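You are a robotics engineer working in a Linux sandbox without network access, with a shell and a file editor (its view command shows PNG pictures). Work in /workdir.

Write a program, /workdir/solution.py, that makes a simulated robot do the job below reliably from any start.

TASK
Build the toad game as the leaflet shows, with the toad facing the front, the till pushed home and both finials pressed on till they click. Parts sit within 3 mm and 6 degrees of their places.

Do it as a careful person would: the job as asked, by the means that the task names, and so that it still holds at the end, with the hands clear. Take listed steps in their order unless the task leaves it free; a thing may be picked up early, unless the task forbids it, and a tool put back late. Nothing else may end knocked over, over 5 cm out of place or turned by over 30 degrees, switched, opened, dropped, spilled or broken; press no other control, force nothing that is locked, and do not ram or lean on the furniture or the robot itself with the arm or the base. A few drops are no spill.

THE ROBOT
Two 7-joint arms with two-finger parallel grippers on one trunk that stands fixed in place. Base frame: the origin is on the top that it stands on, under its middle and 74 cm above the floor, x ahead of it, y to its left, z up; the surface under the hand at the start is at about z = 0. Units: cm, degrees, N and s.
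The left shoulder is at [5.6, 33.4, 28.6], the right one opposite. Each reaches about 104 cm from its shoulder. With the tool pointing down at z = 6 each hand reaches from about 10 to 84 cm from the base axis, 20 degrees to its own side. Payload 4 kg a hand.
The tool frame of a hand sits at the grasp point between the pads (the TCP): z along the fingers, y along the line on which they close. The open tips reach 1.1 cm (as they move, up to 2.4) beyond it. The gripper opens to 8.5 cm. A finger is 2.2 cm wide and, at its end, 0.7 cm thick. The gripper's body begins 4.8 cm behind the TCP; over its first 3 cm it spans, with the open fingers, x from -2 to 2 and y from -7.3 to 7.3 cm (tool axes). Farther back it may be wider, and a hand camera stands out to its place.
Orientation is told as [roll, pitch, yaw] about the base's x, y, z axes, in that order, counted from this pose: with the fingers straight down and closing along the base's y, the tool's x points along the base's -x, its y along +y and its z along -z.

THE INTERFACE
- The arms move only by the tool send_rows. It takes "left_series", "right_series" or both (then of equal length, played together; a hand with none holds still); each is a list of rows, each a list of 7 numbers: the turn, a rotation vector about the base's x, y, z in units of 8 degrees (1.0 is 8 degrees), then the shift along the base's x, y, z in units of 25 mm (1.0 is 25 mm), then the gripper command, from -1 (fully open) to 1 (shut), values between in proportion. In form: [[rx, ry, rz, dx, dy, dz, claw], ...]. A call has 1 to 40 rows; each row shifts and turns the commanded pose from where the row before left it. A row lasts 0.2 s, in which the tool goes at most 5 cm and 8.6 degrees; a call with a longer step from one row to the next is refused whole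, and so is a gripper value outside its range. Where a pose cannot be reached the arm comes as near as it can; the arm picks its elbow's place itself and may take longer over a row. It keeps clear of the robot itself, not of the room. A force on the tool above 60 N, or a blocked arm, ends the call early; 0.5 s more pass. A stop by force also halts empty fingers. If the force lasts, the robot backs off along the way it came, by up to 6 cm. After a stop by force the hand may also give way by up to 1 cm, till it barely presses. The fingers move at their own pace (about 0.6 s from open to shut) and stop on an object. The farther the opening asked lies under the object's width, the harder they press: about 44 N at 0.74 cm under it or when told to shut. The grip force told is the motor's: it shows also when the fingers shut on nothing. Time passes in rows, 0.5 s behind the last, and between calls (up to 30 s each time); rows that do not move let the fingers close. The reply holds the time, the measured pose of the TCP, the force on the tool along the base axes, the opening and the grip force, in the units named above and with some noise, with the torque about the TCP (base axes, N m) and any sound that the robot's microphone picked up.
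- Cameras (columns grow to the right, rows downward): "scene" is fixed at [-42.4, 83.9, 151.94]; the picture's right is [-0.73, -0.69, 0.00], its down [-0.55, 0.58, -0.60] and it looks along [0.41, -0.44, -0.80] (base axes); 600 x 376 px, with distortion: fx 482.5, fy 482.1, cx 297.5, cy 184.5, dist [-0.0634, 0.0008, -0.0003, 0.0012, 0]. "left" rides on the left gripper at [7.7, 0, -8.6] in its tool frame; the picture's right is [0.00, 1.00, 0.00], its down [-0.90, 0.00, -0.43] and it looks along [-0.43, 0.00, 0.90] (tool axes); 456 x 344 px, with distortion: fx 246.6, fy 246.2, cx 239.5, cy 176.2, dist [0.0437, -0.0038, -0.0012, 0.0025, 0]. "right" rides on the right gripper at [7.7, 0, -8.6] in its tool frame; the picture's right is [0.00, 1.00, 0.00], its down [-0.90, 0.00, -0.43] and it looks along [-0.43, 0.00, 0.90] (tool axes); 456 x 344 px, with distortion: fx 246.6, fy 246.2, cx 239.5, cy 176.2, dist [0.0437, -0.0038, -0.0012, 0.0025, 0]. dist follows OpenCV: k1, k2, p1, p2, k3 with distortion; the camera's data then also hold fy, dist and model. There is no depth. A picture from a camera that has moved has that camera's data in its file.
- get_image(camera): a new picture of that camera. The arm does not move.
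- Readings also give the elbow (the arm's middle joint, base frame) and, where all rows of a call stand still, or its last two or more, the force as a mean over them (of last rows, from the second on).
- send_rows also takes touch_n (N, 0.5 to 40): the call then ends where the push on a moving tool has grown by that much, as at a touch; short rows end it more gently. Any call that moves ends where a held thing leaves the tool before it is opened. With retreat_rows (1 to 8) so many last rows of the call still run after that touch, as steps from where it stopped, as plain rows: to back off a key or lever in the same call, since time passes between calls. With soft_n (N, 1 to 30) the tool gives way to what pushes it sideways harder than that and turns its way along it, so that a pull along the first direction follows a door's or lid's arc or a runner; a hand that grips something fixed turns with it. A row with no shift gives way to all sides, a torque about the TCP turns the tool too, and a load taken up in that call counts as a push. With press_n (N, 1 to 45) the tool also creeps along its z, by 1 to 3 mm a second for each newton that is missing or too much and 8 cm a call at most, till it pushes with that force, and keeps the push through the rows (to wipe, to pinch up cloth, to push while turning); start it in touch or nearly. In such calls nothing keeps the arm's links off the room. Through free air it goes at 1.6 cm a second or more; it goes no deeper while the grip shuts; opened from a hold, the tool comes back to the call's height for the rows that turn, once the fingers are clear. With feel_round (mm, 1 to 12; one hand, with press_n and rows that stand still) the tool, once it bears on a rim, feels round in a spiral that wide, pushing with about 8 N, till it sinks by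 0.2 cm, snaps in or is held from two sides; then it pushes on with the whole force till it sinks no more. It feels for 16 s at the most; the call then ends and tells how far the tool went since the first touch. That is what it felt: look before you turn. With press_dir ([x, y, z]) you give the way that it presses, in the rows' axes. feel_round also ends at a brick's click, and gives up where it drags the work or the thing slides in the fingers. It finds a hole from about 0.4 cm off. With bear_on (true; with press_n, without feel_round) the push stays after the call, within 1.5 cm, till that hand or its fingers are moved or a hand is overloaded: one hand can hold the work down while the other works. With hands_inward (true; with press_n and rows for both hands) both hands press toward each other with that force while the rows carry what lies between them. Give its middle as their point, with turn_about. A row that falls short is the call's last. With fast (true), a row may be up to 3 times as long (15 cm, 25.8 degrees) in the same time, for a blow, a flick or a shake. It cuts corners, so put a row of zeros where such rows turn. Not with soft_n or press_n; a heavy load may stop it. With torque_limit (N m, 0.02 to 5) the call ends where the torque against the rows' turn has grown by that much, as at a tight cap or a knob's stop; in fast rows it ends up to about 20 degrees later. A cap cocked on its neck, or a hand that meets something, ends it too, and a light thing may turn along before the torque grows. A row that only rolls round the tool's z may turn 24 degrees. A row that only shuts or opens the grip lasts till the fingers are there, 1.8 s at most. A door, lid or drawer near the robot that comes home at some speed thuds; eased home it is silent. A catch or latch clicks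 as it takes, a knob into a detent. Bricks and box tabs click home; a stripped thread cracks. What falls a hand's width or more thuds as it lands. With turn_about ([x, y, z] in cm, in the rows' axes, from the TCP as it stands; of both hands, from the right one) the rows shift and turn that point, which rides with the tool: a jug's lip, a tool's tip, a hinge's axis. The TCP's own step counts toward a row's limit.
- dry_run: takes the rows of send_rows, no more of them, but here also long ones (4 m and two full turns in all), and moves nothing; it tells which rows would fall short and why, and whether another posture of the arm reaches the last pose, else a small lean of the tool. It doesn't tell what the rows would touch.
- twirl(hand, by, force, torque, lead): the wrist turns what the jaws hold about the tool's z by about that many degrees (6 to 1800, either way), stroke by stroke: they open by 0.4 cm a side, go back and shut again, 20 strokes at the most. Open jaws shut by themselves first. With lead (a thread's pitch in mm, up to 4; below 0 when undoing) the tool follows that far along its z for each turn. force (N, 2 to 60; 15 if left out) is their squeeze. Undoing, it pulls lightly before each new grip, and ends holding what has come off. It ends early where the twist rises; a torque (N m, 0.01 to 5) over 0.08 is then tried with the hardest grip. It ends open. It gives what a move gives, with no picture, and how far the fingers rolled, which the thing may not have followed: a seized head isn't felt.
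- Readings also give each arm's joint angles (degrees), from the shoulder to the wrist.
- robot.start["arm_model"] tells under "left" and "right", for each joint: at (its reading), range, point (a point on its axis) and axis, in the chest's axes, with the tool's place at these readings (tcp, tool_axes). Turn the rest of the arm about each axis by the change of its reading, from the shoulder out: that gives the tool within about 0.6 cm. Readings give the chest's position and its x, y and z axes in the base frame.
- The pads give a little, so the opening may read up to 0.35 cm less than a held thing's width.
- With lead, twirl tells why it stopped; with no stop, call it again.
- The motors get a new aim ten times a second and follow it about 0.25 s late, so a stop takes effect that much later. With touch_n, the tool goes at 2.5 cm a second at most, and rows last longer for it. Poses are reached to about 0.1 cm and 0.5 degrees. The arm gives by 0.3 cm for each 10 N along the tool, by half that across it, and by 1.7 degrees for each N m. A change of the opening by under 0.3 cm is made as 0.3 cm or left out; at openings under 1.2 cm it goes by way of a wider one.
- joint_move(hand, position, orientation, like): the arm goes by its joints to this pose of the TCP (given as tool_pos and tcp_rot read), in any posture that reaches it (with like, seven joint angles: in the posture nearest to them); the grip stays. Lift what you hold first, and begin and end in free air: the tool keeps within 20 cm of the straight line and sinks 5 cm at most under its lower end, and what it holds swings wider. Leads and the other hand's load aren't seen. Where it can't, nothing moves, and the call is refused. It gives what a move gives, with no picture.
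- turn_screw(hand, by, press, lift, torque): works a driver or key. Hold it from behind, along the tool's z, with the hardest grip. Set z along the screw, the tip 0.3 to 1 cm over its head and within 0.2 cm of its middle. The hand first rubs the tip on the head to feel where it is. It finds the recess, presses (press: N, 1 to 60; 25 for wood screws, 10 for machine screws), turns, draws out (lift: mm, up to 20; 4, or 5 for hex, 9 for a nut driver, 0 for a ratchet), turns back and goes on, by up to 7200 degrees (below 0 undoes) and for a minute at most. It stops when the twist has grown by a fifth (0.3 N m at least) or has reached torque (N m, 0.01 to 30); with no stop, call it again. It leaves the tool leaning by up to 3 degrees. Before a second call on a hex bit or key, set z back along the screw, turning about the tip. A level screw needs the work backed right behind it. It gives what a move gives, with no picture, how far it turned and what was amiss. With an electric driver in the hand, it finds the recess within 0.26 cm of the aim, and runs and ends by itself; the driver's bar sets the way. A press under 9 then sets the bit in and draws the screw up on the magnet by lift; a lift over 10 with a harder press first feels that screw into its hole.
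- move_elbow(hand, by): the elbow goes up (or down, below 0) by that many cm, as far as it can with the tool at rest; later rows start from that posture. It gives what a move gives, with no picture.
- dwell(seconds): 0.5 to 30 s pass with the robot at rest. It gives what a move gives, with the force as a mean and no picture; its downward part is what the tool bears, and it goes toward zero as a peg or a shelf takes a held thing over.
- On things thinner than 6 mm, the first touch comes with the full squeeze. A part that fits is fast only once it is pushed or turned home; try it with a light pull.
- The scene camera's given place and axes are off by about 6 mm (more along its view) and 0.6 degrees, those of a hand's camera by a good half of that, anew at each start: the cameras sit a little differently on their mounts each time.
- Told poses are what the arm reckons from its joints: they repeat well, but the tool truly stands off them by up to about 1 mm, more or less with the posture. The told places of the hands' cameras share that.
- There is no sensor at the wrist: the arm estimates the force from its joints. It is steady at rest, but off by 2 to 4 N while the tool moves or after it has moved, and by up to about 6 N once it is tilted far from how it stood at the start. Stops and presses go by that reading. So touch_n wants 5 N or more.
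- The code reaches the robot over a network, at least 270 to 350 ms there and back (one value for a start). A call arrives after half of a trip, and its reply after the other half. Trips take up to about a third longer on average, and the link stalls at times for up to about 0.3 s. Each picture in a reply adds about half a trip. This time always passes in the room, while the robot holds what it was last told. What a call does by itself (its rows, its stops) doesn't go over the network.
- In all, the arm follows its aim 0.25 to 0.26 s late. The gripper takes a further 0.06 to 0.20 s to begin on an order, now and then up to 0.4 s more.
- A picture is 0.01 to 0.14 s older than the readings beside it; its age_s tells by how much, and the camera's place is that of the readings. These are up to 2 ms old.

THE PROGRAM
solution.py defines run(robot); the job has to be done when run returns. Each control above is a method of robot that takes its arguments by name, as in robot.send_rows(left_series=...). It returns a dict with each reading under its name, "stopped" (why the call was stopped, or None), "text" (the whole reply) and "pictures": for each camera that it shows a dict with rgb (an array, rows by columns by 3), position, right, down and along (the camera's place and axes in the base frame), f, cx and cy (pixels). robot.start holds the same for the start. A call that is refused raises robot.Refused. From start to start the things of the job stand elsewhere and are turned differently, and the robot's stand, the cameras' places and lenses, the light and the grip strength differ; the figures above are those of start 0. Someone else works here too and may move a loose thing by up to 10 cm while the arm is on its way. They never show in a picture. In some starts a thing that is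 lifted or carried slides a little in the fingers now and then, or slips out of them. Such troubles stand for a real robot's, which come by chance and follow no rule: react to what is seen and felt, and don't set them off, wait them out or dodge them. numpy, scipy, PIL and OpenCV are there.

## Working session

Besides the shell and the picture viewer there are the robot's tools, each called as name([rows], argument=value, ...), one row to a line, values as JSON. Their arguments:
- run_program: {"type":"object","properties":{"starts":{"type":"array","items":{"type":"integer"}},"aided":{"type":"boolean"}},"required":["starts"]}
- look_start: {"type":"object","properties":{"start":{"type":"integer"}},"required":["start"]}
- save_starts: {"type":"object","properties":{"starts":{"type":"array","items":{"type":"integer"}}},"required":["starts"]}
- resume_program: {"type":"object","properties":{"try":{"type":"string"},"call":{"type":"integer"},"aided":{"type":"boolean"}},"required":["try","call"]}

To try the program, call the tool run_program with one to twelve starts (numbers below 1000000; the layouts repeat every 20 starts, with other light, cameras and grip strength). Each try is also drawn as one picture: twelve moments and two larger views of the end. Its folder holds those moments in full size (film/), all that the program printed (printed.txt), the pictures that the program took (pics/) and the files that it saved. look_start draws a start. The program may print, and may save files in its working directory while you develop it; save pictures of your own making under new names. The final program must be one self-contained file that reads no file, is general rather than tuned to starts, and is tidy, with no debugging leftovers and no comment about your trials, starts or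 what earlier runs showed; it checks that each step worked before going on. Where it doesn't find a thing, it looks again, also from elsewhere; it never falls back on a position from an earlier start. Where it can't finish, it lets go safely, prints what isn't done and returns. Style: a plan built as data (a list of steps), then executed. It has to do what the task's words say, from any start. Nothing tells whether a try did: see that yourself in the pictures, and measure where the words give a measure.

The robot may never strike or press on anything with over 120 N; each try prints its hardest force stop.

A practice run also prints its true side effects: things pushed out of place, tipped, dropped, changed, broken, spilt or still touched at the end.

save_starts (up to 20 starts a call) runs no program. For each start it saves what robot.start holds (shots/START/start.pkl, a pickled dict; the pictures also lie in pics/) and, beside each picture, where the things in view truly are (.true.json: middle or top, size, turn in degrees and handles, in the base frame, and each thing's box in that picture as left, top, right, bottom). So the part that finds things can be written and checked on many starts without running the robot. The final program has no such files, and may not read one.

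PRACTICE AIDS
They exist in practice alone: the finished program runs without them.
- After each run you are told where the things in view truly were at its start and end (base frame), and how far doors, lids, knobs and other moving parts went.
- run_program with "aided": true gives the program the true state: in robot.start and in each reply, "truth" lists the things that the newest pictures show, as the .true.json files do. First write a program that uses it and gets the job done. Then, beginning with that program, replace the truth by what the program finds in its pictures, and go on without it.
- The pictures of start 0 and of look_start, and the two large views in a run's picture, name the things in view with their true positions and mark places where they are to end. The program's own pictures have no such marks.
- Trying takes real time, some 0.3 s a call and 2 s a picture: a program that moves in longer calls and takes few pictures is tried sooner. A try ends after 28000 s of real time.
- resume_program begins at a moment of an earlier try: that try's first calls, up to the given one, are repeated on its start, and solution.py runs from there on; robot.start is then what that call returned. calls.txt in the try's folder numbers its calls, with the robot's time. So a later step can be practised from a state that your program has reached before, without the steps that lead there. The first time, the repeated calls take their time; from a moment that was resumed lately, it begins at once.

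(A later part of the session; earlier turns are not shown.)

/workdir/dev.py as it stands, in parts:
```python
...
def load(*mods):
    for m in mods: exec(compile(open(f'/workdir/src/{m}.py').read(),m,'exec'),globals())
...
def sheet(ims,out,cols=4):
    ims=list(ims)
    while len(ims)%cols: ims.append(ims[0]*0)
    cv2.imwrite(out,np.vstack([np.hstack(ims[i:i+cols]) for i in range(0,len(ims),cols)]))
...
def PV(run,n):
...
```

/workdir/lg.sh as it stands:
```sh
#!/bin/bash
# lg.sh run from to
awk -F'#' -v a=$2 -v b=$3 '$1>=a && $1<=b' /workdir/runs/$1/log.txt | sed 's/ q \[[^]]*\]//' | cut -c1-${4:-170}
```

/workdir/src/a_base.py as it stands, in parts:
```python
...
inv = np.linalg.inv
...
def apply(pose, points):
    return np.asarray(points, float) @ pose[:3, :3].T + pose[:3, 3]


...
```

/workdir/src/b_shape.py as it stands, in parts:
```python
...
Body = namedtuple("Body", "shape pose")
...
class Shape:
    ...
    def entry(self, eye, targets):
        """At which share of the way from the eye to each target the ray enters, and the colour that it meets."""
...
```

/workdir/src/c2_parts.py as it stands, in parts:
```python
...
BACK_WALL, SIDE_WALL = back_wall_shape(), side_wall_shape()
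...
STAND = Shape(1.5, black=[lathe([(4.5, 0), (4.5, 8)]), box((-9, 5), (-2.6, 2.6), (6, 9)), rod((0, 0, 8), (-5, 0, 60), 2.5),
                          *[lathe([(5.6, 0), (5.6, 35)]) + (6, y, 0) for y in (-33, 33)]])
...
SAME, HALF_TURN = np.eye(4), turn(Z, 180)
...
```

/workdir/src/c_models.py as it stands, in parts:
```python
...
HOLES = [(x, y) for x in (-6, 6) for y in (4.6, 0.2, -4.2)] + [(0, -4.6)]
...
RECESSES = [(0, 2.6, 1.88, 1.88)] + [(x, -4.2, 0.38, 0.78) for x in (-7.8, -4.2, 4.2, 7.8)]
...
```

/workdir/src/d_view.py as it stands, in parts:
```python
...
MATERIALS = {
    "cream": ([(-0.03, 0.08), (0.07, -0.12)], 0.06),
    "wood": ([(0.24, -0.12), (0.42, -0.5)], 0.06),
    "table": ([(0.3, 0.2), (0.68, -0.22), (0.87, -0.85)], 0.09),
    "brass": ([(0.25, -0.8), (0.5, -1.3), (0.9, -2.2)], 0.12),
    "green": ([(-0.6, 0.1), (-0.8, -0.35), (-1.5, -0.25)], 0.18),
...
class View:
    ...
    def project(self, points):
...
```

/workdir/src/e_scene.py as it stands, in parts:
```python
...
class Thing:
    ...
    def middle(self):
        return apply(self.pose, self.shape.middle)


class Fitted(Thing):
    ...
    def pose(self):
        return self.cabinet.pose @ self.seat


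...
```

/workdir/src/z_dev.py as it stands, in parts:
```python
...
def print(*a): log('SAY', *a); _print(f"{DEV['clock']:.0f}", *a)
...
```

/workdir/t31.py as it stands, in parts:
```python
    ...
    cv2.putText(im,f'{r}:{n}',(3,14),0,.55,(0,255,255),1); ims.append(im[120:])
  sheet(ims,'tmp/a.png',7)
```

```bash
cd /workdir && grep -h "find_furn\|calibrate" runs/014_start23/log.txt | grep -v "^[0-9#]* [lr] " | cut -c1-150; echo; ./lg.sh 014_start29 600 632 | grep -v "close_in\|set_fingers" | tail -22; echo ...;  ./lg.sh 014_start29 925 1003 | grep -v "close_in\|set_fingers" | tail -42; echo; ./lg.sh 014_start22 745 807 | grep -v "transit\|set_fingers" | head -20
```

```text
4#4    find_furnishing cabinet [36.5 8.6 7.9] 
24#8 LOOK 3 l view<calibrate 
28#10 LOOK 4 l view<calibrate 
28#10    measure cabinet calibrate<calibrate [0.39 -0.03 0.00 0.00 0.00 0.51 0.09 0.24 0.27 -0.23 0.16 -0.44 0.01 0.02 0.02] sup 0.87
28#10    measure cabinet calibrate<calibrate [-0.00 0.02 0.00 0.00 0.00 0.04 -0.06 -0.06 0.06 0.01 0.11 -0.00 0.00 0.07 -0.04] sup 0.85
28#10    find_furnishing board [34.6 -17.0 1.0] 
28#10    find_furnishing rack False 
28#10    find_furnishing leaflet [72.2 -20.0 13.2] 
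44#14 LOOK 5 r view<calibrate 
49#16 LOOK 6 r view<calibrate 
49#16    measure cabinet calibrate<calibrate [0.13 0.12 0.00 0.00 0.00 0.09 0.17 -0.15 0.13 -0.32 -0.01 -0.01 0.02 -0.01 0.01] sup 0.95
49#16    measure cabinet calibrate<calibrate [0.00 0.01 0.00 0.00 0.00 -0.01 0.01 -0.03 -0.03 -0.02 0.02 0.02 -0.01 0.00 0.04] sup 0.93
49#16    find_furnishing board [34.6 -16.8 1.0] 
49#16    find_furnishing rack False 
49#16    find_furnishing leaflet [60.4 -26.6 13.2] 

604#288 LOOK 56 r sight<set_in true-est [0.15 0.13 -0.03] tilt 0/0.3 yaw 24.0/-145.4
604#288    measure cabinet track_cabinet<sight [0.31 -0.09 -0.08] sup 0.45
606#289 r set_in<deliver 1 [21.60 7.90 20.01] e [-0.01 0.03 0.02] 0.3 F [0 -1 -0] g 2.35 
608#290 r feel<set_in 6 [21.60 7.91 18.42] e [-0.01 0.02 -0.69] 0.4 F [0 -0 1] g 2.35 TOUCH
609#291 r feel<set_in 2 [21.59 7.91 18.41] e [-0.00 0.02 -0.68] 0.3 F [-0 0 0] g 2.35 TOUCH
609#291    short_by 0.78 0.77 0.79 
610#292 r set_in<deliver 1 [21.60 7.90 18.79] e [-0.01 0.01 -0.03] 0.1 F [0 -0 -2] g 2.35 
610#293 LOOK 57 r sight<set_in true-est [0.13 0.06 0.00] tilt 0/0.2 yaw 24.0/-145.4
610#293    measure cabinet track_cabinet<sight [0.00 -0.02 -0.05] sup 0.38
614#296 r feel<set_in 4 [21.61 7.29 18.41] e [0.03 0.03 -1.20] 0.4 F [-0 0 -0] g 2.35 TOUCH
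616#297 r feel<set_in 4 [21.59 7.31 18.41] e [0.05 0.01 -1.20] 0.5 F [-0 -0 -1] g 2.35 TOUCH
616#297    short_by 0.80 0.79 0.81 
620#298 r press<set_in 3 press_n=10 feel_round=2 [21.49 7.54 17.71] e [0.10 -0.23 0.70] 0.2 F [-1 0 2] g 2.35  the right tool went since the first touch: [-0.09, 0.23, -0
621#299 r press<set_in 1 [21.52 7.55 18.27] e [-0.03 -0.01 0.04] 0.1 F [0 0 -2] g 2.35 
622#300 r feel<set_in 5 [21.49 7.55 17.72] e [0.01 -0.01 -1.23] 0.0 F [-1 1 1] g 2.35 TOUCH
624#301 r feel<set_in 4 [21.50 7.58 17.71] e [0.00 -0.04 -1.22] 0.0 F [-0 -0 0] g 2.35 TOUCH
624#301    short_by 0.10 0.10 0.10 
627#303 r deliver<advance 4 [21.48 7.58 20.76] e [0.02 0.00 -0.06] 0.1 F [-1 -0 -2] g 4.05 
628#304 r deliver<advance 1 [21.54 7.58 23.97] e [-0.05 0.00 0.03] 0.2 F [-0 -0 -2] g 4.05 
629#306 LOOK 58 r deliver<advance 
629#306    measure cabinet track_cabinet<inspect [-0.00 0.03 0.02] sup 0.26
629#306 SAY left finial: the cabinet isn't where it was
...
942#453 r feel<enter 4 [33.77 -16.43 5.15] e [-0.03 -0.00 -0.04] 0.4 F [-2 -2 -0] g 1.59 
943#454 r enter<slide_in 4 [34.07 -16.44 5.11] e [0.14 0.04 0.00] 0.4 F [-4 -2 0] g 1.59 
945#455 r feel<enter 3 [33.56 -16.15 5.11] e [0.04 0.03 0.00] 0.3 F [-4 -2 -2] g 1.59 
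946#456 r feel<enter 5 [33.41 -15.03 5.09] e [-0.03 0.05 0.02] 0.2 F [-2 -2 -1] g 1.59 
946#457 LOOK 85 r sight<enter true-est [0.10 -0.03 -0.14] tilt 0/0.1 yaw 5.0/4.9
946#457    measure cabinet track_cabinet<sight [-0.00 0.04 -0.08] sup 0.83
946#457    held till moved [0.00 -0.01 -0.00] [-0.0 0.2 -0.1] sup 0.70 true-est [0.06 -0.03 -0.15] tilt 0/0.1 yaw 5.0/4.9 (1.2s)
946#457    short_by 4.49 4.46 4.52 
951#458 r feel<slide_in 10 [33.01 -11.26 5.06] e [0.03 -0.09 -0.03] 0.3 F [-1 -2 -0] g 1.59 
951#459 LOOK 86 r slide_in<deliver true-est [0.04 -0.03 -0.08] tilt 1/0.2 yaw 5.0/4.8
951#459    measure cabinet track_cabinet<slide_in [0.00 0.04 0.01] sup 0.29
951#459    short_by 0.71 0.69 0.72 
951#459 SAY till: the cabinet isn't where it was
956#460 r transit<view 16 [32.05 0.40 37.86] e [-0.02 0.03 0.14] 0.4 F [-1 -1 -2] g 1.59 
956#461 LOOK 87 r view<find_cabinet true-est [-1.86 -0.04 3.91] tilt 67/8.5 yaw 0.0/0.4
960#462 r transit<view 13 [32.06 0.43 38.04] e [-0.03 -0.00 -0.04] 0.3 F [-0 -2 -2] g 1.59 
960#463 LOOK 88 r view<find_cabinet true-est [-2.13 0.03 3.99] tilt 67/8.6 yaw -90.0/-89.5
960#463    find_furnishing cabinet False 
965#464 r transit<view 13 [32.06 4.94 38.07] e [-0.06 0.06 -0.07] 0.4 F [-0 -0 -1] g 1.59 
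965#465 LOOK 89 r view<find_cabinet true-est [-1.80 -0.09 4.02] tilt 67/8.5 yaw 0.0/-0.1
969#466 r transit<view 13 [32.03 4.97 38.09] e [-0.03 0.03 -0.09] 0.1 F [-0 -0 0] g 1.59 
969#467 LOOK 90 r view<find_cabinet true-est [-2.09 -0.04 4.04] tilt 67/8.5 yaw -90.0/-89.7
969#467    find_furnishing cabinet False (1.1s)
974#468 r transit<view 13 [32.09 -12.06 38.12] e [-0.09 0.06 -0.12] 0.2 F [0 0 -1] g 1.59 
974#469 LOOK 91 r view<find_cabinet true-est [-1.89 -0.02 4.06] tilt 67/8.4 yaw 0.0/0.2
978#470 r transit<view 13 [32.09 -12.07 38.12] e [-0.09 0.07 -0.12] 0.3 F [-1 -1 -1] g 1.59 
978#471 LOOK 92 r view<find_cabinet true-est [-2.06 -0.06 4.07] tilt 67/8.6 yaw -90.0/-89.7
978#471    find_furnishing cabinet False (1.7s)
983#472 r transit<park 11 [33.03 -50.07 36.00] e [-0.03 0.07 0.00] 0.1 F [-1 -0 -1] g 1.59 
986#473 l transit<view 7 [32.03 24.08 37.97] e [-0.03 -0.08 0.03] 0.2 F [1 1 -1] g 8.53 
986#474 LOOK 93 l view<find_cabinet 
991#475 l transit<view 13 [32.01 24.06 38.05] e [-0.01 -0.06 -0.05] 0.1 F [0 0 0] g 8.53 
991#476 LOOK 94 l view<find_cabinet 
991#476    find_furnishing cabinet [32.0 0.0 7.9] (2.1s)
991#476    measure cabinet refine<find_cabinet [0.01 0.12 -0.28] sup 0.29
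997#477 l transit<park 7 [33.07 49.88 35.98] e [-0.07 0.12 0.02] 0.2 F [0 -0 -1] g 8.53 
1001#478 r transit<slide_in 13 [33.58 -17.13 21.99] e [-0.03 -0.07 0.01] 0.1 F [-1 -2 -2] g 1.59 
1003#479 r transit<slide_in 1 [33.56 -17.09 19.14] e [-0.01 -0.11 -0.01] 0.1 F [-1 -2 -0] g 1.59 
1003#480 LOOK 95 r sight<slide_in true-est [-1.84 0.03 4.03] tilt 75/0.0 yaw 4.0/4.8
1003#480    measure cabinet track_cabinet<sight [0.07 0.06 -0.04] sup 0.93
1003#480    held till moved [0.00 0.00 0.00] [-0.0 0.0 -0.0] sup 0.17 true-est [-1.84 0.03 4.03] tilt 75/0.0 yaw 4.0/4.8 (0.8s)
1003#480 SAY till: the till has shifted in the fingers

746#400 LOOK 81 r pick_up<fetch 
746#400    measure till refine<confirm [0.03 -0.06 0.03] sup 0.45
749#402 r close_in<pick_up 4 [18.86 -12.12 6.84] e [0.02 0.02 0.05] 0.2 F [0 -1 2] g 3.16 
750#403 r close_in<pick_up 2 [18.97 -12.07 6.86] e [-0.09 -0.03 0.03] 0.2 F [1 0 2] g 3.16 
752#404 r close_in<pick_up 2 [18.91 -12.14 6.88] e [-0.03 0.04 0.01] 0.4 F [1 -0 1] g 3.16 
754#405 r feel<pick_up 6 [18.94 -12.10 4.13] e [-0.06 -0.00 -0.05] 0.4 F [1 0 3] g 3.16 
756#407 r pick_up<fetch 4 [18.93 -12.13 6.57] e [-0.01 0.02 0.04] 0.4 F [-1 -0 1] g 1.6 
758#408 r pick_up<fetch 4 [18.88 -12.09 11.58] e [0.05 -0.03 0.01] 0.3 F [1 -1 0] g 1.6 
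758#409 LOOK 82 r pick_up<fetch true-est [0.01 -0.10 -0.03] tilt 0/0.3 yaw -91.0/-91.6
758#409    held till moved [0.10 -0.01 0.09] [0.0 0.6 -0.1] sup 0.62 true-est [-0.08 -0.08 -0.14] tilt 0/0.6 yaw -91.0/-91.5 (1.2s)
766#412 LOOK 83 r sight<slide_in true-est [-0.12 0.07 -0.07] tilt 2/0.5 yaw -174.0/-174.0
766#412    measure cabinet track_cabinet<sight [-0.15 0.04 -0.03] sup 1.03
766#412    held till moved [0.05 0.05 0.11] [0.0 -2.1 0.0] sup 0.63 true-est [-0.12 -0.01 -0.11] tilt 2/2.1 yaw -174.0/-174.0 (1.4s)
770#413 r slide_in<deliver 4 [22.91 32.20 7.20] e [-0.00 -0.01 -0.07] 0.5 F [1 -0 0] g 1.6 
770#414 LOOK 84 r slide_in<deliver true-est [-0.16 -0.06 -0.02] tilt 1/0.4 yaw -174.0/-173.9
770#414    held till moved [0.00 -0.00 0.00] [0.1 0.1 -0.0] sup 0.63 true-est [-0.16 -0.06 -0.03] tilt 1/0.5 yaw -174.0/-174.0 (1.4s)
774#415 r feel<enter 9 [22.61 32.51 5.09] e [-0.02 -0.02 0.05] 0.4 F [2 -1 0] g 1.6 
776#416 r feel<enter 4 [22.71 31.68 5.10] e [-0.03 0.01 0.04] 0.4 F [0 0 1] g 1.6 
777#417 r enter<slide_in 4 [22.30 31.67 5.21] e [-0.09 -0.02 -0.07] 0.3 F [2 -0 -1] g 1.6 
779#418 r feel<enter 3 [22.86 31.42 5.18] e [-0.02 -0.04 -0.04] 0.5 F [3 0 1] g 1.6 
```

```bash
cd /workdir && cat > t33.py <<'E'
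from dev import *
rng=np.random.default_rng(0)
def rays(v,px):
    K=np.array([[v.focal[0],0,v.centre[0]],[0,v.focal[1],v.centre[1]],[0,0,1]])
    n=cv2.undistortPoints(px.reshape(-1,1,2).astype(np.float64),K,v.dist).reshape(-1,2)
    return v.eye+np.c_[n,np.ones(len(n))]@v.pose[:3,:3].T*10
def labels(v,px,bodies):
    t=rays(v,px); hits=[sh.entry(apply(inv(T),v.eye),apply(inv(T),t)) for sh,T in bodies]
    s,m=(np.array(c) for c in zip(*hits)); k=s.argmin(0); lab=m[k,np.arange(len(px))].astype('U8'); s=s.min(0)
    P=v.eye+(t-v.eye)*np.where(np.isfinite(s),s,0)[:,None]
    G=v.eye+(t-v.eye)*(v.eye[2]/np.maximum(v.eye[2]-t[:,2],1e-3))[:,None]
    by=v.scene.furnishing['board'].middle[1]
    lab[~np.isfinite(s)]='?'; lab[~np.isfinite(s)&(G[:,0]>12)&(G[:,0]<62)&(G[:,1]>by-28)&(G[:,1]<by+75)]='table'
    c=apply(inv(v.scene.cabinet),P); deck=(lab=='cream')&(c[:,2]>6.9)
    lab[(lab=='cream')&~deck]='creamside'
    for x,y in HOLES:
        r=np.hypot(c[:,0]-x,c[:,1]-y); lab[deck&(r<1.2)]='?'; lab[deck&(r<.5)]='dark'
    for x,y,w,d in RECESSES: lab[deck&(abs(c[:,0]-x)<w+.1)&(abs(c[:,1]-y)<d+.1)]='?'
    for i,(sh,T) in enumerate(bodies):
        if sh is BACK_WALL:
            q=apply(inv(T),P); lab[(k==i)&(lab=='red')&(abs(q[:,0])<6)&(abs(q[:,1])>.39)]='?'
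    return lab
rows=[]
for run in sorted(glob.glob('runs/014_*')+glob.glob('runs/012_*')):
    run=run[5:]; fs=sorted(glob.glob(f'runs/{run}/v*.pkl'))
    for n in range(11,len(fs)+1,2):
        v=PV(run,n); sc=v.scene
        if len(sc.furnishing)<3 or 'board' not in sc.furnishing or len(sc.loose)+len(sc.fitted)<10: continue
        tr=np.array([t['centre'] for t in v.d['truth']])
        if not len(tr): continue
        walls=sum('wall' in p.kind.name for p in sc.fitted.values())
        bodies=sc.bodies()+v.hand+[Body(STAND,SAME)]
        px=rng.uniform((4,4),(451,339),(2500,2))
        extra=[v.project(p.middle+rng.normal(0,1.2,(150,3))) for p in [*sc.loose,*sc.fitted.values()]]
        px=np.vstack([px,*extra]); px=np.rint(px[np.all((px>4)&(px<(451,339)),1)])
        L=[labels(v,px+d,bodies) for d in ((0,0),(2.5,0),(-2.5,0),(0,2.5),(0,-2.5))]
        ok=np.all([l==L[0] for l in L],0)&(L[0]!='?'); c,r=px[ok].astype(int).T
        rows.append((run,n,walls,L[0][ok],v.tones[r,c]-v.camera.cream,v.light[r,c],np.median(v.light[...,1])))
pickle.dump(rows,open('tmp/pix.pkl','wb')); print(len(rows))
E
time python t33.py; cat > t34.py <<'E'
from dev import *
rows=pickle.load(open('tmp/pix.pkl','rb'))
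def panel(name,sel):
    T=np.vstack([r[4][r[3]==name] for r in rows if sel(r)]); S=100
    H=np.histogram2d(-T[:,1],T[:,0],bins=(165,160),range=((-1.0,2.3),(-1.6,2.4)) if 0 else ((-.9,2.4),(-.6,2.6)) if name!='green' else ((-.9,2.4),(-2.6,.6)))[0]
    im=cv2.applyColorMap(np.uint8(255*np.log1p(H/H.max()*300)/np.log1p(300)),cv2.COLORMAP_INFERNO); im=cv2.resize(im,None,fx=2,fy=2,interpolation=0)
    x0=-2.6 if name=='green' else -.6
    f=lambda p:(int((p[0]-x0)*S),int((.9-p[1])*S))
    for k in np.arange(-2.5,2.6,.5): cv2.line(im,f((k,-3)),f((k,3)),(60,60,60) if k else (130,130,130)); cv2.line(im,f((-3,k)),f((3,k)),(60,60,60) if k else (130,130,130))
    for line,w in MATERIALS.values():
        for a,b in zip(line,line[1:]): cv2.line(im,f(a),f(b),(255,200,0),1)
    cv2.putText(im,f'{name} {len(T)}',(3,14),0,.5,(255,255,255),1); return im
A=lambda r:r[2]==0; B=lambda r:r[2]==3; al=lambda r:True
sheet([panel('cream',A),panel('cream',B),panel('brass',A),panel('brass',B),panel('red',al),panel('table',al),panel('tray',al),panel('wood',al),panel('green',A),panel('green',B),panel('black',al),panel('paper',al)],'tmp/a.png',4)
E
python t34.py
```

```text
452
real	1m31.016s
user	2m51.839s
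sys	0m0.462s
```

View /workdir/tmp/a.png

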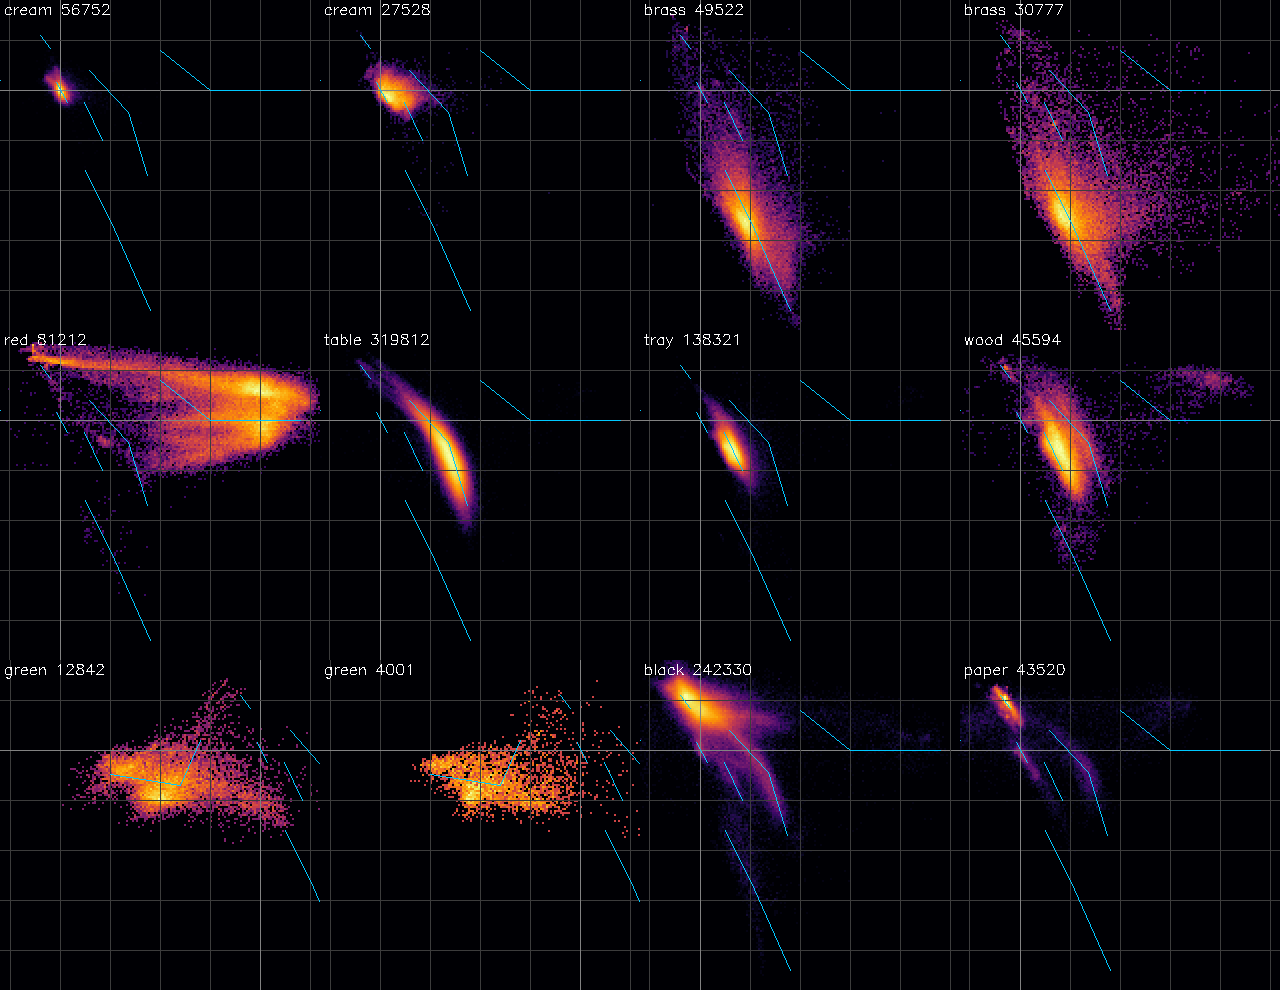

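```bash
cd /workdir; wc -l src/*; cat src/a_base.py src/b_shape.py src/c_models.py src/c2_parts.py
```

```text
   86 src/a_base.py
  146 src/b_shape.py
  134 src/c2_parts.py
   65 src/c_models.py
  326 src/d_view.py
  156 src/e_scene.py
   72 src/k_kin.py
  163 src/l_arm.py
  131 src/m_plan.py
  174 src/n_job.py
  356 src/o_build.py
  106 src/z_dev.py
 1915 total
"""Builds the toad game (sapo) with a two-armed robot.

Lengths are in cm, angles in degrees, forces in N; poses are 4 x 4 matrices.
"""
import itertools
from collections import Counter, namedtuple
from contextlib import suppress
from dataclasses import dataclass, replace
from functools import cached_property, lru_cache, partial

import cv2
import numpy as np
from scipy.spatial import ConvexHull
from scipy.spatial.transform import Rotation

# ---------------------------------------------------------------------------
# Poses
# ---------------------------------------------------------------------------

X, Y, Z = np.eye(3)
DOWN = np.diag([-1.0, 1.0, -1.0, 1.0])      # the tool with its fingers straight down
inv = np.linalg.inv


def length(v):
    return np.linalg.norm(v, axis=-1)


def unit(v):
    v = np.asarray(v, float)
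    return v / np.maximum(length(v), 1e-12)[..., None]


def shift(*offset):
    pose = np.eye(4)
    pose[:3, 3] = np.ravel(offset)
    return pose


def turn(axis, angle=1.0):
    pose = np.eye(4)
    pose[:3, :3] = cv2.Rodrigues(np.radians(np.asarray(axis, float) * angle))[0]
    return pose


def about(point, motion):
    """The motion, carried out about a point instead of the origin."""
    return shift(point) @ motion @ shift(-np.asarray(point))


def apply(pose, points):
    return np.asarray(points, float) @ pose[:3, :3].T + pose[:3, 3]


def rotvec(pose):
    return Rotation.from_matrix(pose[:3, :3]).as_rotvec(degrees=True)


def apart(a, b):
    """Distance and angle between two poses."""
    return length(a[:3, 3] - b[:3, 3]), length(rotvec(inv(a) @ b))


def blend(a, b, share):
    pose = turn(rotvec(b @ inv(a)), share) @ a
    pose[:3, 3] = a[:3, 3] + share * (b[:3, 3] - a[:3, 3])
    return pose


def align(a, b):
    """The least turn that takes direction a to direction b."""
    axis = np.cross(unit(a), unit(b))
    if length(axis) < 1e-8:
        return np.eye(4) if np.dot(a, b) > 0 else turn(unit(np.cross(a, [0.3, 0.5, 0.8])), 180)
    return turn(unit(axis), np.degrees(np.arctan2(length(axis), unit(a) @ unit(b))))


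def heading(direction):
    return np.degrees(np.arctan2(direction[1], direction[0]))


def slope(direction):
    """Angle between a direction and the vertical."""
    return np.degrees(np.arccos(np.clip(unit(direction)[2], -1, 1)))


# ---------------------------------------------------------------------------
# Shapes
# ---------------------------------------------------------------------------

def box(xs, ys, zs):
    return np.array(list(itertools.product(xs, ys, zs)), float)


def slab(profile, half):
    """A profile of (x, z) points, drawn out along y."""
    return np.array([(x, y, z) for x, z in profile for y in (-half, half)])


def lathe(profile, sides=16):
    """A profile of (radius, z) points, swept round z."""
    angles = np.linspace(0, 2 * np.pi, sides, endpoint=False)
    grow = 1 + (1 - np.cos(np.pi / sides)) * 2 / 3
    return np.array([(r * grow * np.cos(a), r * grow * np.sin(a), z) for r, z in profile for a in angles])


def ball(middle, radii, sides=14):
    angles = np.linspace(0, np.pi, sides // 2, endpoint=False) + np.pi / sides
    grow = 1 + (1 - np.cos(np.pi / sides)) * 2 / 3
    return lathe(grow * np.c_[np.sin(angles), np.cos(angles)], sides) * radii + middle


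def rod(start, end, radius, sides=10):
    axis = np.subtract(end, start)
    return apply(shift(start) @ align(Z, axis), lathe([(radius, 0), (radius, length(axis))], sides))


def both_sides(*solids):
    return [solid * (side, 1, 1) for solid in solids for side in (-1, 1)]


Body = namedtuple("Body", "shape pose")
Patch = namedtuple("Patch", "colour points normal")
Edges = namedtuple("Edges", "points tangents first second colours")


def mark(colour, outline):
    """A flat patch on a face, its outline counter-clockwise as seen from outside."""
    outline = np.array(outline, float)
    return Patch(colour, outline, unit(np.cross(outline[1] - outline[0], outline[2] - outline[1])))


class Shape:
    """A rigid thing: convex solids, listed by colour, and marks on them. Dark marks are holes."""

    def __init__(self, spacing, marks=(), **solids):
        self.spacing, self.marks = spacing, list(marks)
        self.hulls = [ConvexHull(solid) for group in solids.values() for solid in group]
        self.colours = np.array([colour for colour, group in solids.items() for _ in group])
        self.solids = [Patch(colour, hull.points[hull.vertices], None) for colour, hull in zip(self.colours, self.hulls)]
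        planes = [np.unique(hull.equations.round(5), axis=0) for hull in self.hulls]
        self.planes = np.vstack(planes)
        self.starts = np.cumsum([0] + [len(p) for p in planes[:-1]])
        self.corners = np.vstack([solid.points for solid in self.solids])
        self.low, self.high = self.corners.min(0), self.corners.max(0)
        self.middle = (self.low + self.high) / 2
        self.radius = length(self.corners - self.middle).max()

    def distance(self, points):
        """A lower bound of each point's distance, below zero inside."""
        heights = points @ self.planes[:, :3].T + self.planes[:, 3]
        return np.maximum.reduceat(heights, self.starts, axis=1).min(1)

    def entry(self, eye, targets):
        """At which share of the way from the eye to each target the ray enters, and the colour that it meets."""
        shares = np.full((len(targets), len(self.solids)), np.inf)
        near = length(np.cross(unit(targets - eye), self.middle - eye)) < self.radius
        if near.any():
            rates = ((targets[near] - eye) @ self.planes[:, :3].T + 1e-12).astype(np.float32)
            cuts = -(self.planes[:, :3] @ eye + self.planes[:, 3]).astype(np.float32) / rates
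            enter = np.maximum.reduceat(np.where(rates < 0, cuts, -np.inf), self.starts, axis=1)
            leave = np.minimum.reduceat(np.where(rates > 0, cuts, np.inf), self.starts, axis=1)
            shares[near] = np.where((enter < leave) & (enter > 0), enter, np.inf)
        return shares.min(1), self.colours[shares.argmin(1)]

    def along(self, start, end, first, second, colour):
        count = max(1, round(length(end - start) / self.spacing), min(4, round(length(end - start) / 0.2)))
        return [(start + share * (end - start), unit(end - start), first, second, colour)
                for share in (np.arange(count) + 0.5) / count]

    @cached_property
    def edges(self):
        """Points along the open edges, each with its two faces' normals."""
        rims, rows = [], []
        for hole in self.marks:
            if hole.colour == "dark":
                for start, end in zip(hole.points, np.roll(hole.points, -1, 0)):
                    rims += self.along(start, end, hole.normal, np.cross(hole.normal, unit(end - start)), "rim")
        for hull, solid in zip(self.hulls, self.solids):
            normals = hull.equations[:, :3]
            for face, neighbours in enumerate(hull.neighbors):
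                for corner, other in enumerate(neighbours):
                    if other > face and normals[face] @ normals[other] < 0.99999:
                        start, end = hull.points[np.delete(hull.simplices[face], corner)]
                        rows += self.along(start, end, normals[face], normals[other], solid.colour)
        edges = Edges(*map(np.array, zip(*rims, *rows)))
        ways = edges.first + edges.second, edges.first - edges.second, edges.second - edges.first
        keep = np.all([self.distance(edges.points + 0.02 * unit(way)) > -0.001 for way in ways], axis=0)
        keep[:len(rims)] = True
        return Edges(*(column[keep] for column in edges))

    @cached_property
    def skin(self):
        """Points spread over the surface."""
        points = [self.corners]
        for hull in self.hulls:
            for triangle in hull.points[hull.simplices]:
                steps = int(np.ceil(length(triangle - np.roll(triangle, 1, 0)).max() / self.spacing))
                i, j = np.triu_indices(steps + 1)
                points.append(np.c_[i, j - i, steps - j] @ triangle / steps)
        points = np.vstack(points)
        points = points[np.unique(np.round(points / self.spacing), axis=0, return_index=True)[1]]
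        return points[self.distance(points) > -0.05]


def clearance(movers, obstacles, enough):
    """How far some bodies stay from others; it isn't worked out beyond what is enough."""
    least = enough
    for shape, pose in movers:
        middle = apply(pose, shape.middle)
        for other, place in obstacles:
            if length(apply(place, other.middle) - middle) < shape.radius + other.radius + enough:
                points = apply(inv(place) @ pose, shape.skin)
                points = points[np.all((points > other.low - enough) & (points < other.high + enough), axis=1)]
                least = min(least, other.distance(points).min()) if len(points) else least
    return least


def lowest(shape, pose):
    return apply(pose, shape.corners)[:, 2].min()


def patches(bodies):
    """The bodies' solids and marks in their places, in the order in which they cover each other from above."""
    placed = []
    for shape, pose in bodies:
        solids = [solid._replace(points=apply(pose, solid.points)) for solid in shape.solids]
        placed += sorted(solids, key=lambda solid: solid.points[:, 2].max())
        placed += [Patch(colour, apply(pose, points), pose[:3, :3] @ normal) for colour, points, normal in shape.marks]
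    return placed


# ---------------------------------------------------------------------------
# The kit. Each thing's x runs to the right and its y to the back of the game.
# ---------------------------------------------------------------------------

DECK, POST_TOP = 7.0, 15.0
HOLES = [(x, y) for x in (-6, 6) for y in (4.6, 0.2, -4.2)] + [(0, -4.6)]
HOLE_RADIUS = 1.1
RECESSES = [(0, 2.6, 1.88, 1.88)] + [(x, -4.2, 0.38, 0.78) for x in (-7.8, -4.2, 4.2, 7.8)]


def cabinet_shape():
    circle = lathe([(HOLE_RADIUS, DECK)], 20)
    square = np.array([(-1, -1, 0), (1, -1, 0), (1, 1, 0), (-1, 1, 0)])
    holes = ([mark("dark", circle + (x, y, 0)) for x, y in HOLES]
             + [mark("dark", square * (w, d, 0) + (x, y, DECK)) for x, y, w, d in RECESSES])
    low, tall = (DECK, 10.0), (DECK, POST_TOP)
    posts = both_sides(
        box((8.8, 11), (-9, -7.48), low), box((8.8, 9.42), (-7.48, -6.8), low),
        box((10.38, 11), (-7.48, -6.8), low), box((9.48, 11), (7.48, 9), tall),
        box((8.8, 9.48), (8.38, 9), tall), box((8.8, 9.42), (6.8, 7.42), tall),
        box((10.38, 11), (6.8, 7.48), tall))
    fittings = both_sides(box((1.8, 2.2), (-5.4, -3.8), (DECK, 8.6)), box((1.8, 2.2), (-5.4, -4.95), (8.6, 9.6)),
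                          box((1.8, 2.2), (-4.25, -3.8), (8.6, 9.6)), rod((9.9, 7.9, POST_TOP), (9.9, 7.9, 15.8), 0.3))
    return Shape(0.4, holes, cream=[box((-11, 11), (-9, 9), (6.2, DECK))], brass=fittings,
                 green=posts + [box((-11, 11), (-9, 9), (0, 6.2))])


CABINET = cabinet_shape()


def fingertip(gap):
    """How far the fingertips reach beyond the grasp point at this opening."""
    return np.sqrt(5.75 ** 2 - (gap / 2 - 0.57) ** 2) - 3.3


@lru_cache(None)
def gripper_shapes(gap):
    """The fingers and the rest of the hand, in the tool frame."""
    inner, tip = gap / 2, fingertip(gap)

    def link(start, end, width):
        ring = lathe([(0.65, 0)], 8)[:, :2]
        return apply(turn(Z, 90), slab(np.vstack([ring + start, ring + end]), width))

    knuckle, heel = (inner + 0.75, tip - 4.4), (inner + 2.35, tip - 4.9)
    crank = (np.interp(gap, (0, 2.5, 8.5), (5.3, 5.75, 6.25)), np.interp(gap, (0, 2.5, 8.5), (-6.0, -6.7, -8.4)))
    finger = [box((-1.1, 1.1), (inner, inner + 0.7), (tip - 3.75, tip)),
              box((-0.8, 0.8), (inner + 0.6, inner + 1.3), (tip - 4.4, tip - 0.7))]
    links = [link(knuckle, (1.32, -7.6), 1.95), link(knuckle, heel, 1.4), link(heel, crank, 1.4),
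             link(crank, (3.1, -8.3), 1.0)]
    rest = [apply(turn(Z, 90), slab([(-2, -4.7), (2, -4.7), (4.1, -8), (-4.1, -8), (3.7, -10), (-3.7, -10)], 1.6)),
            lathe([(3.8, -9.8), (3.8, -22)], 12), lathe([(4.7, -22), (4.7, -35)], 12),
            box((-5.6, -3.3), (-1.8, 1.8), (-11.7, -8.1)), box((3.5, 8.1), (-4.8, 4.8), (-16.5, -13.6)),
            slab([(6.4, -9.0), (8.8, -8.0), (9.8, -10.3), (7.4, -11.3), (3.5, -12.3), (3.5, -11.3)], 1.8)]

    def pair(solids):
        return [solid * (1, side, 1) for solid in solids for side in (-1, 1)]

    return Shape(0.35, black=pair(finger)), Shape(0.9, black=pair(links) + rest)


# The light flanks of the open fingers' pads, which face the hand's camera.
PADS = Shape(0.2, pad=[box((1.099, 1.1), (4.468 * side, 4.962 * side), (-2.575, 0.84)) for side in (-1, 1)])


def toad_shape():
    head = apply(shift(0, -0.7, 4.6) @ turn(X, -25), ball((0, 0, 0), (1.3, 1.3, 0.5)))
    return Shape(0.2, brass=[box((-1.8, 1.8), (-1.8, 1.8), (0, 1.4)), ball((0, 0.55, 2.7), (1.5, 1.5, 1.25)),
                             ball((0, -0.95, 3.35), (1.4, 1.35, 0.33)), head,
                             *both_sides(ball((0.82, -0.1, 5.05), 0.32), ball((1.35, 0.8, 2), (0.45, 1, 0.58)),
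                                         rod((1.3, -1.3, 1.4), (1.1, -0.8, 3), 0.28, 6))],
                 grey=[ball((0, -0.6, 3.9), (1.1, 1.1, 0.5))])


def mill_shape():
    blade = box((-1.68, 1.68), (-1.45, 1.45), (-0.1, 0.1))
    return Shape(0.2, brass=[rod((-2.7, 0, 0), (2.7, 0, 0), 0.23), apply(turn(X, 45), blade),
                             apply(turn(X, -45), blade)])


def bridge_shape():
    spokes = [np.array([np.cos(a), np.sin(a)]) for a in np.radians(np.arange(0, 181, 30))]
    arch = [slab([radius * spoke + (0, 1.7) for spoke in pair for radius in (1.5, 2.1)], 0.7)
            for pair in zip(spokes, spokes[1:])]
    return Shape(0.2, brass=both_sides(box((1.5, 2.1), (-0.7, 0.7), (0, 1.7))) + arch)


def finial_shape():
    return Shape(0.2, brass=[lathe([(1.2, 0), (1.2, 1.1)], 24), lathe([(0.55, 1.1), (0.55, 1.8)], 12),
                             ball((0, 0, 2.35), 0.9, 20)])


def till_shape():
    frame = [box((-5, 5), (0, 6), (0, 0.3)), box((-5, 5), (5.6, 6), (0.3, 2.3)), box((-5, 5), (0, 0.4), (0.3, 2.3)),
             *both_sides(box((4.6, 5), (0.4, 5.6), (0.3, 2.3)), box((1.5, 1.85), (0.4, 5.6), (0.3, 2.3)))]
    plate = [box((-5.6, 5.6), (-0.6, 0), zs) for zs in ((0, 2.29), (2.29, 3))]
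    front = mark("red", [(-5.6, -0.6, 0), (5.6, -0.6, 0), (5.6, -0.6, 3), (-5.6, -0.6, 3)])
    return Shape(0.3, [front], wood=frame, red=plate, brass=[box((-0.8, 0.8), (-2.6, -0.6), (0.9, 2.1))])


def back_wall_shape():
    top = [(x, 8.3 - 0.65 * (x / 9.4) ** 2) for x in np.linspace(-9.4, 9.4, 9)]
    return Shape(0.4, red=[slab(top + [(9.4, 0), (-9.4, 0)], 0.4)])


def side_wall_shape():
    return Shape(0.4, red=[slab([(-7.4, 0), (7.4, 0), (7.4, 7.6), (5, 7.6), (-7.4, 2.85)], 0.4)])


TOAD, MILL, BRIDGE, FINIAL, TILL = toad_shape(), mill_shape(), bridge_shape(), finial_shape(), till_shape()
BACK_WALL, SIDE_WALL = back_wall_shape(), side_wall_shape()
BOARD = Shape(0.6, tray=[box((-10, 10), (-11.5, 11.5), (0, 0.8)), box((-10, 10), (11, 11.5), (0.8, 2))])
RACK = Shape(0.6, tray=[box((-11, 11), (-8.5, 8.5), (0, 0.8))]
             + both_sides(*[box((3.2, 5.8), (y + 0.45 * s, y + 0.9 * s), (0.8, 2.2)) for y in (-5.5, 0, 5.5) for s in (-1, 1)]))
LEAFLET = Shape(1.5, paper=[apply(turn(Z, 90), slab([(-9.65, 0), (9.65, 26.5), (9.65, 0)], 21))])
STAND = Shape(1.5, black=[lathe([(4.5, 0), (4.5, 8)]), box((-9, 5), (-2.6, 2.6), (6, 9)), rod((0, 0, 8), (-5, 0, 60), 2.5),
                          *[lathe([(5.6, 0), (5.6, 35)]) + (6, y, 0) for y in (-33, 33)]])


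def resting(shape, rotation):
    """The pose in which a shape, so turned, stands on z = 0 with its middle over the origin."""
    middle = apply(rotation, shape.middle)
    return shift(-middle[0], -middle[1], -apply(rotation, shape.corners)[:, 2].min()) @ rotation


Grip = namedtuple("Grip", "tool width effort")


def grips(pinch, across, width, bite, leans=(0,), rolls=(0, 180), effort=0.0):
    """Tool poses in a part's frame. The pads close on the pinch point; their tips pass it by the bite."""
    tools = [shift(pinch) @ turn(across, lean) @ align(Y, across) @ DOWN @ turn(Z, roll)
             for lean in leans for roll in rolls]
    return [Grip(tool @ shift(0, 0, bite - fingertip(width)), width, effort) for tool in tools]


def wall_grips(x, z, effort=0.0):
    """Grips so far off a wall's middle that the hand's camera sees the nearer end down to its foot."""
    roll = [180 if x > 0 else 0]
    return (grips((x, 0, z), Y, 0.8, 1.2, rolls=roll, effort=effort)
            + grips((x, 0, z + 1.2), Y, 0.8, 1.2, rolls=roll, effort=effort + 1))


SAME, HALF_TURN = np.eye(4), turn(Z, 180)
ANY_LEAN = range(-120, 121, 15)


@dataclass(eq=False)
class Kind:
    name: str
    shape: Shape
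    colours: list                       # the colours by which it is found
    rests: tuple = ((SAME, 360),)       # the ways it can lie, upright first, each with its range of headings
    grips: tuple = ()
    twins: tuple = (SAME,)              # the turns that leave it the same
    count: int = 1
    steady: float = 0                   # the tilt from which it rocks back upright


FURNISHING = {kind.name: kind for kind in [
    Kind("cabinet", CABINET, ["cream", "dark", "green"]), Kind("board", BOARD, ["tray"], [(SAME, 180)]),
    Kind("rack", RACK, ["tray"], [(SAME, 180)]), Kind("leaflet", LEAFLET, ["paper"])]}
KINDS = {kind.name: kind for kind in [
    Kind("toad", TOAD, ["brass"], steady=10,
         rests=[(turn(*tilt), 360) for tilt in ((X, 0), (X, -86), (X, 80), (Y, 90), (Y, -90))],
         grips=grips((0, 0, 1.4), X, 3.6, 0.62, ANY_LEAN)),
    Kind("mill", MILL, ["brass"], [(SAME, 180)], twins=[SAME, HALF_TURN],
         grips=grips((0, 0, 0), X, 5.4, 0.85) + grips((0, 0, 0), X, 5.4, 0.6, (0, -15, 15), effort=0.5)
         + grips((0, 0, 0), Y, 2.2, 0.3, effort=2)),
    Kind("bridge", BRIDGE, ["brass"], [(SAME, 180), (turn(X, 90), 360)], twins=[SAME, HALF_TURN], count=2,
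         grips=grips((0, 0, 3.4), Y, 1.4, 1.2, (0, -15, 15)) + grips((0, 0, 3.4), Y, 1.4, 0.3, effort=1.5)
         + grips((0, 0, 1.3), X, 4.2, 0.4, ANY_LEAN, effort=2)),
    Kind("back wall", BACK_WALL, ["red"], [(SAME, 180), (turn(X, 90), 360)],
         wall_grips(3.8, 4), twins=[SAME, HALF_TURN]),
    Kind("side wall", SIDE_WALL, ["red"], [(SAME, 360), (turn(X, 90), 360), (turn(X, -90), 360)], count=2,
         grips=wall_grips(1.8, 3.6) + wall_grips(-1.6, 3.3, effort=1)),
    Kind("finial", FINIAL, ["brass"], [(SAME, 1), (turn(X, 101), 360)], count=2, steady=20,
         twins=[turn(Z, angle) for angle in range(0, 360, 30)],
         grips=grips((0, 0, 0.65), X, 2.4, 0.45) + grips((0, 0, 0.8), X, 2.4, 0.4, (-58, -65), effort=1)
         + grips((0, 0, 0.8), X, 2.4, 0.4, (-73, -100), effort=3)),
    Kind("till", TILL, ["red", "brass"],
         grips=grips((0, -2.3, 1.5), X, 1.6, 0.65, (0, -8, 12), [0])
         + grips((0, 3, 2), X, 3.7, 0.5, range(-30, 31, 15), effort=1))]}

# seat:   the part's place in the cabinet's frame
# gates:  where, counted from the seat, it enters a socket, a groove or an opening
# beside: a shift that sets a small part on the rim instead, to feel how deep it lies in the fingers
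Step = namedtuple("Step", "name kind seat action gates beside", defaults=[None])
SOCKET, SIDE_GROOVES = [(0, 0, 0.6)], [(0, -0.25, 8), (0, 0, 3)]
PLAN = [
    Step("toad", KINDS["toad"], shift(0, 2.6, 6.4), "set in", SOCKET, (0.6, 0.6, 0)),
    Step("mill", KINDS["mill"], shift(0, -4.6, 8.8), "set in", [(0, 0, 1.03)], (0, 0.58, 0)),
    Step("left bridge", KINDS["bridge"], shift(-6, -4.2, 6.4), "set in", SOCKET, (0, 0.6, 0)),
    Step("right bridge", KINDS["bridge"], shift(6, -4.2, 6.4), "set in", SOCKET, (0, 0.6, 0)),
    Step("back wall", KINDS["back wall"], shift(0, 7.9, DECK), "slide down", [(0, 0, 8)]),
    Step("left side wall", KINDS["side wall"], shift(-9.9, 0, DECK) @ turn(Z, 90), "slide down", SIDE_GROOVES),
    Step("right side wall", KINDS["side wall"], shift(9.9, 0, DECK) @ turn(Z, 90), "slide down", SIDE_GROOVES),
    Step("left finial", KINDS["finial"], shift(-9.9, 7.9, POST_TOP), "press on", [(0, 0, 0.8)], (0, 0.6, 0)),
    Step("right finial", KINDS["finial"], shift(9.9, 7.9, POST_TOP), "press on", [(0, 0, 0.8)], (0, 0.6, 0)),
    Step("till", KINDS["till"], shift(0, -9, 1.5), "push home", [(0, -6, 0.2)])]
```

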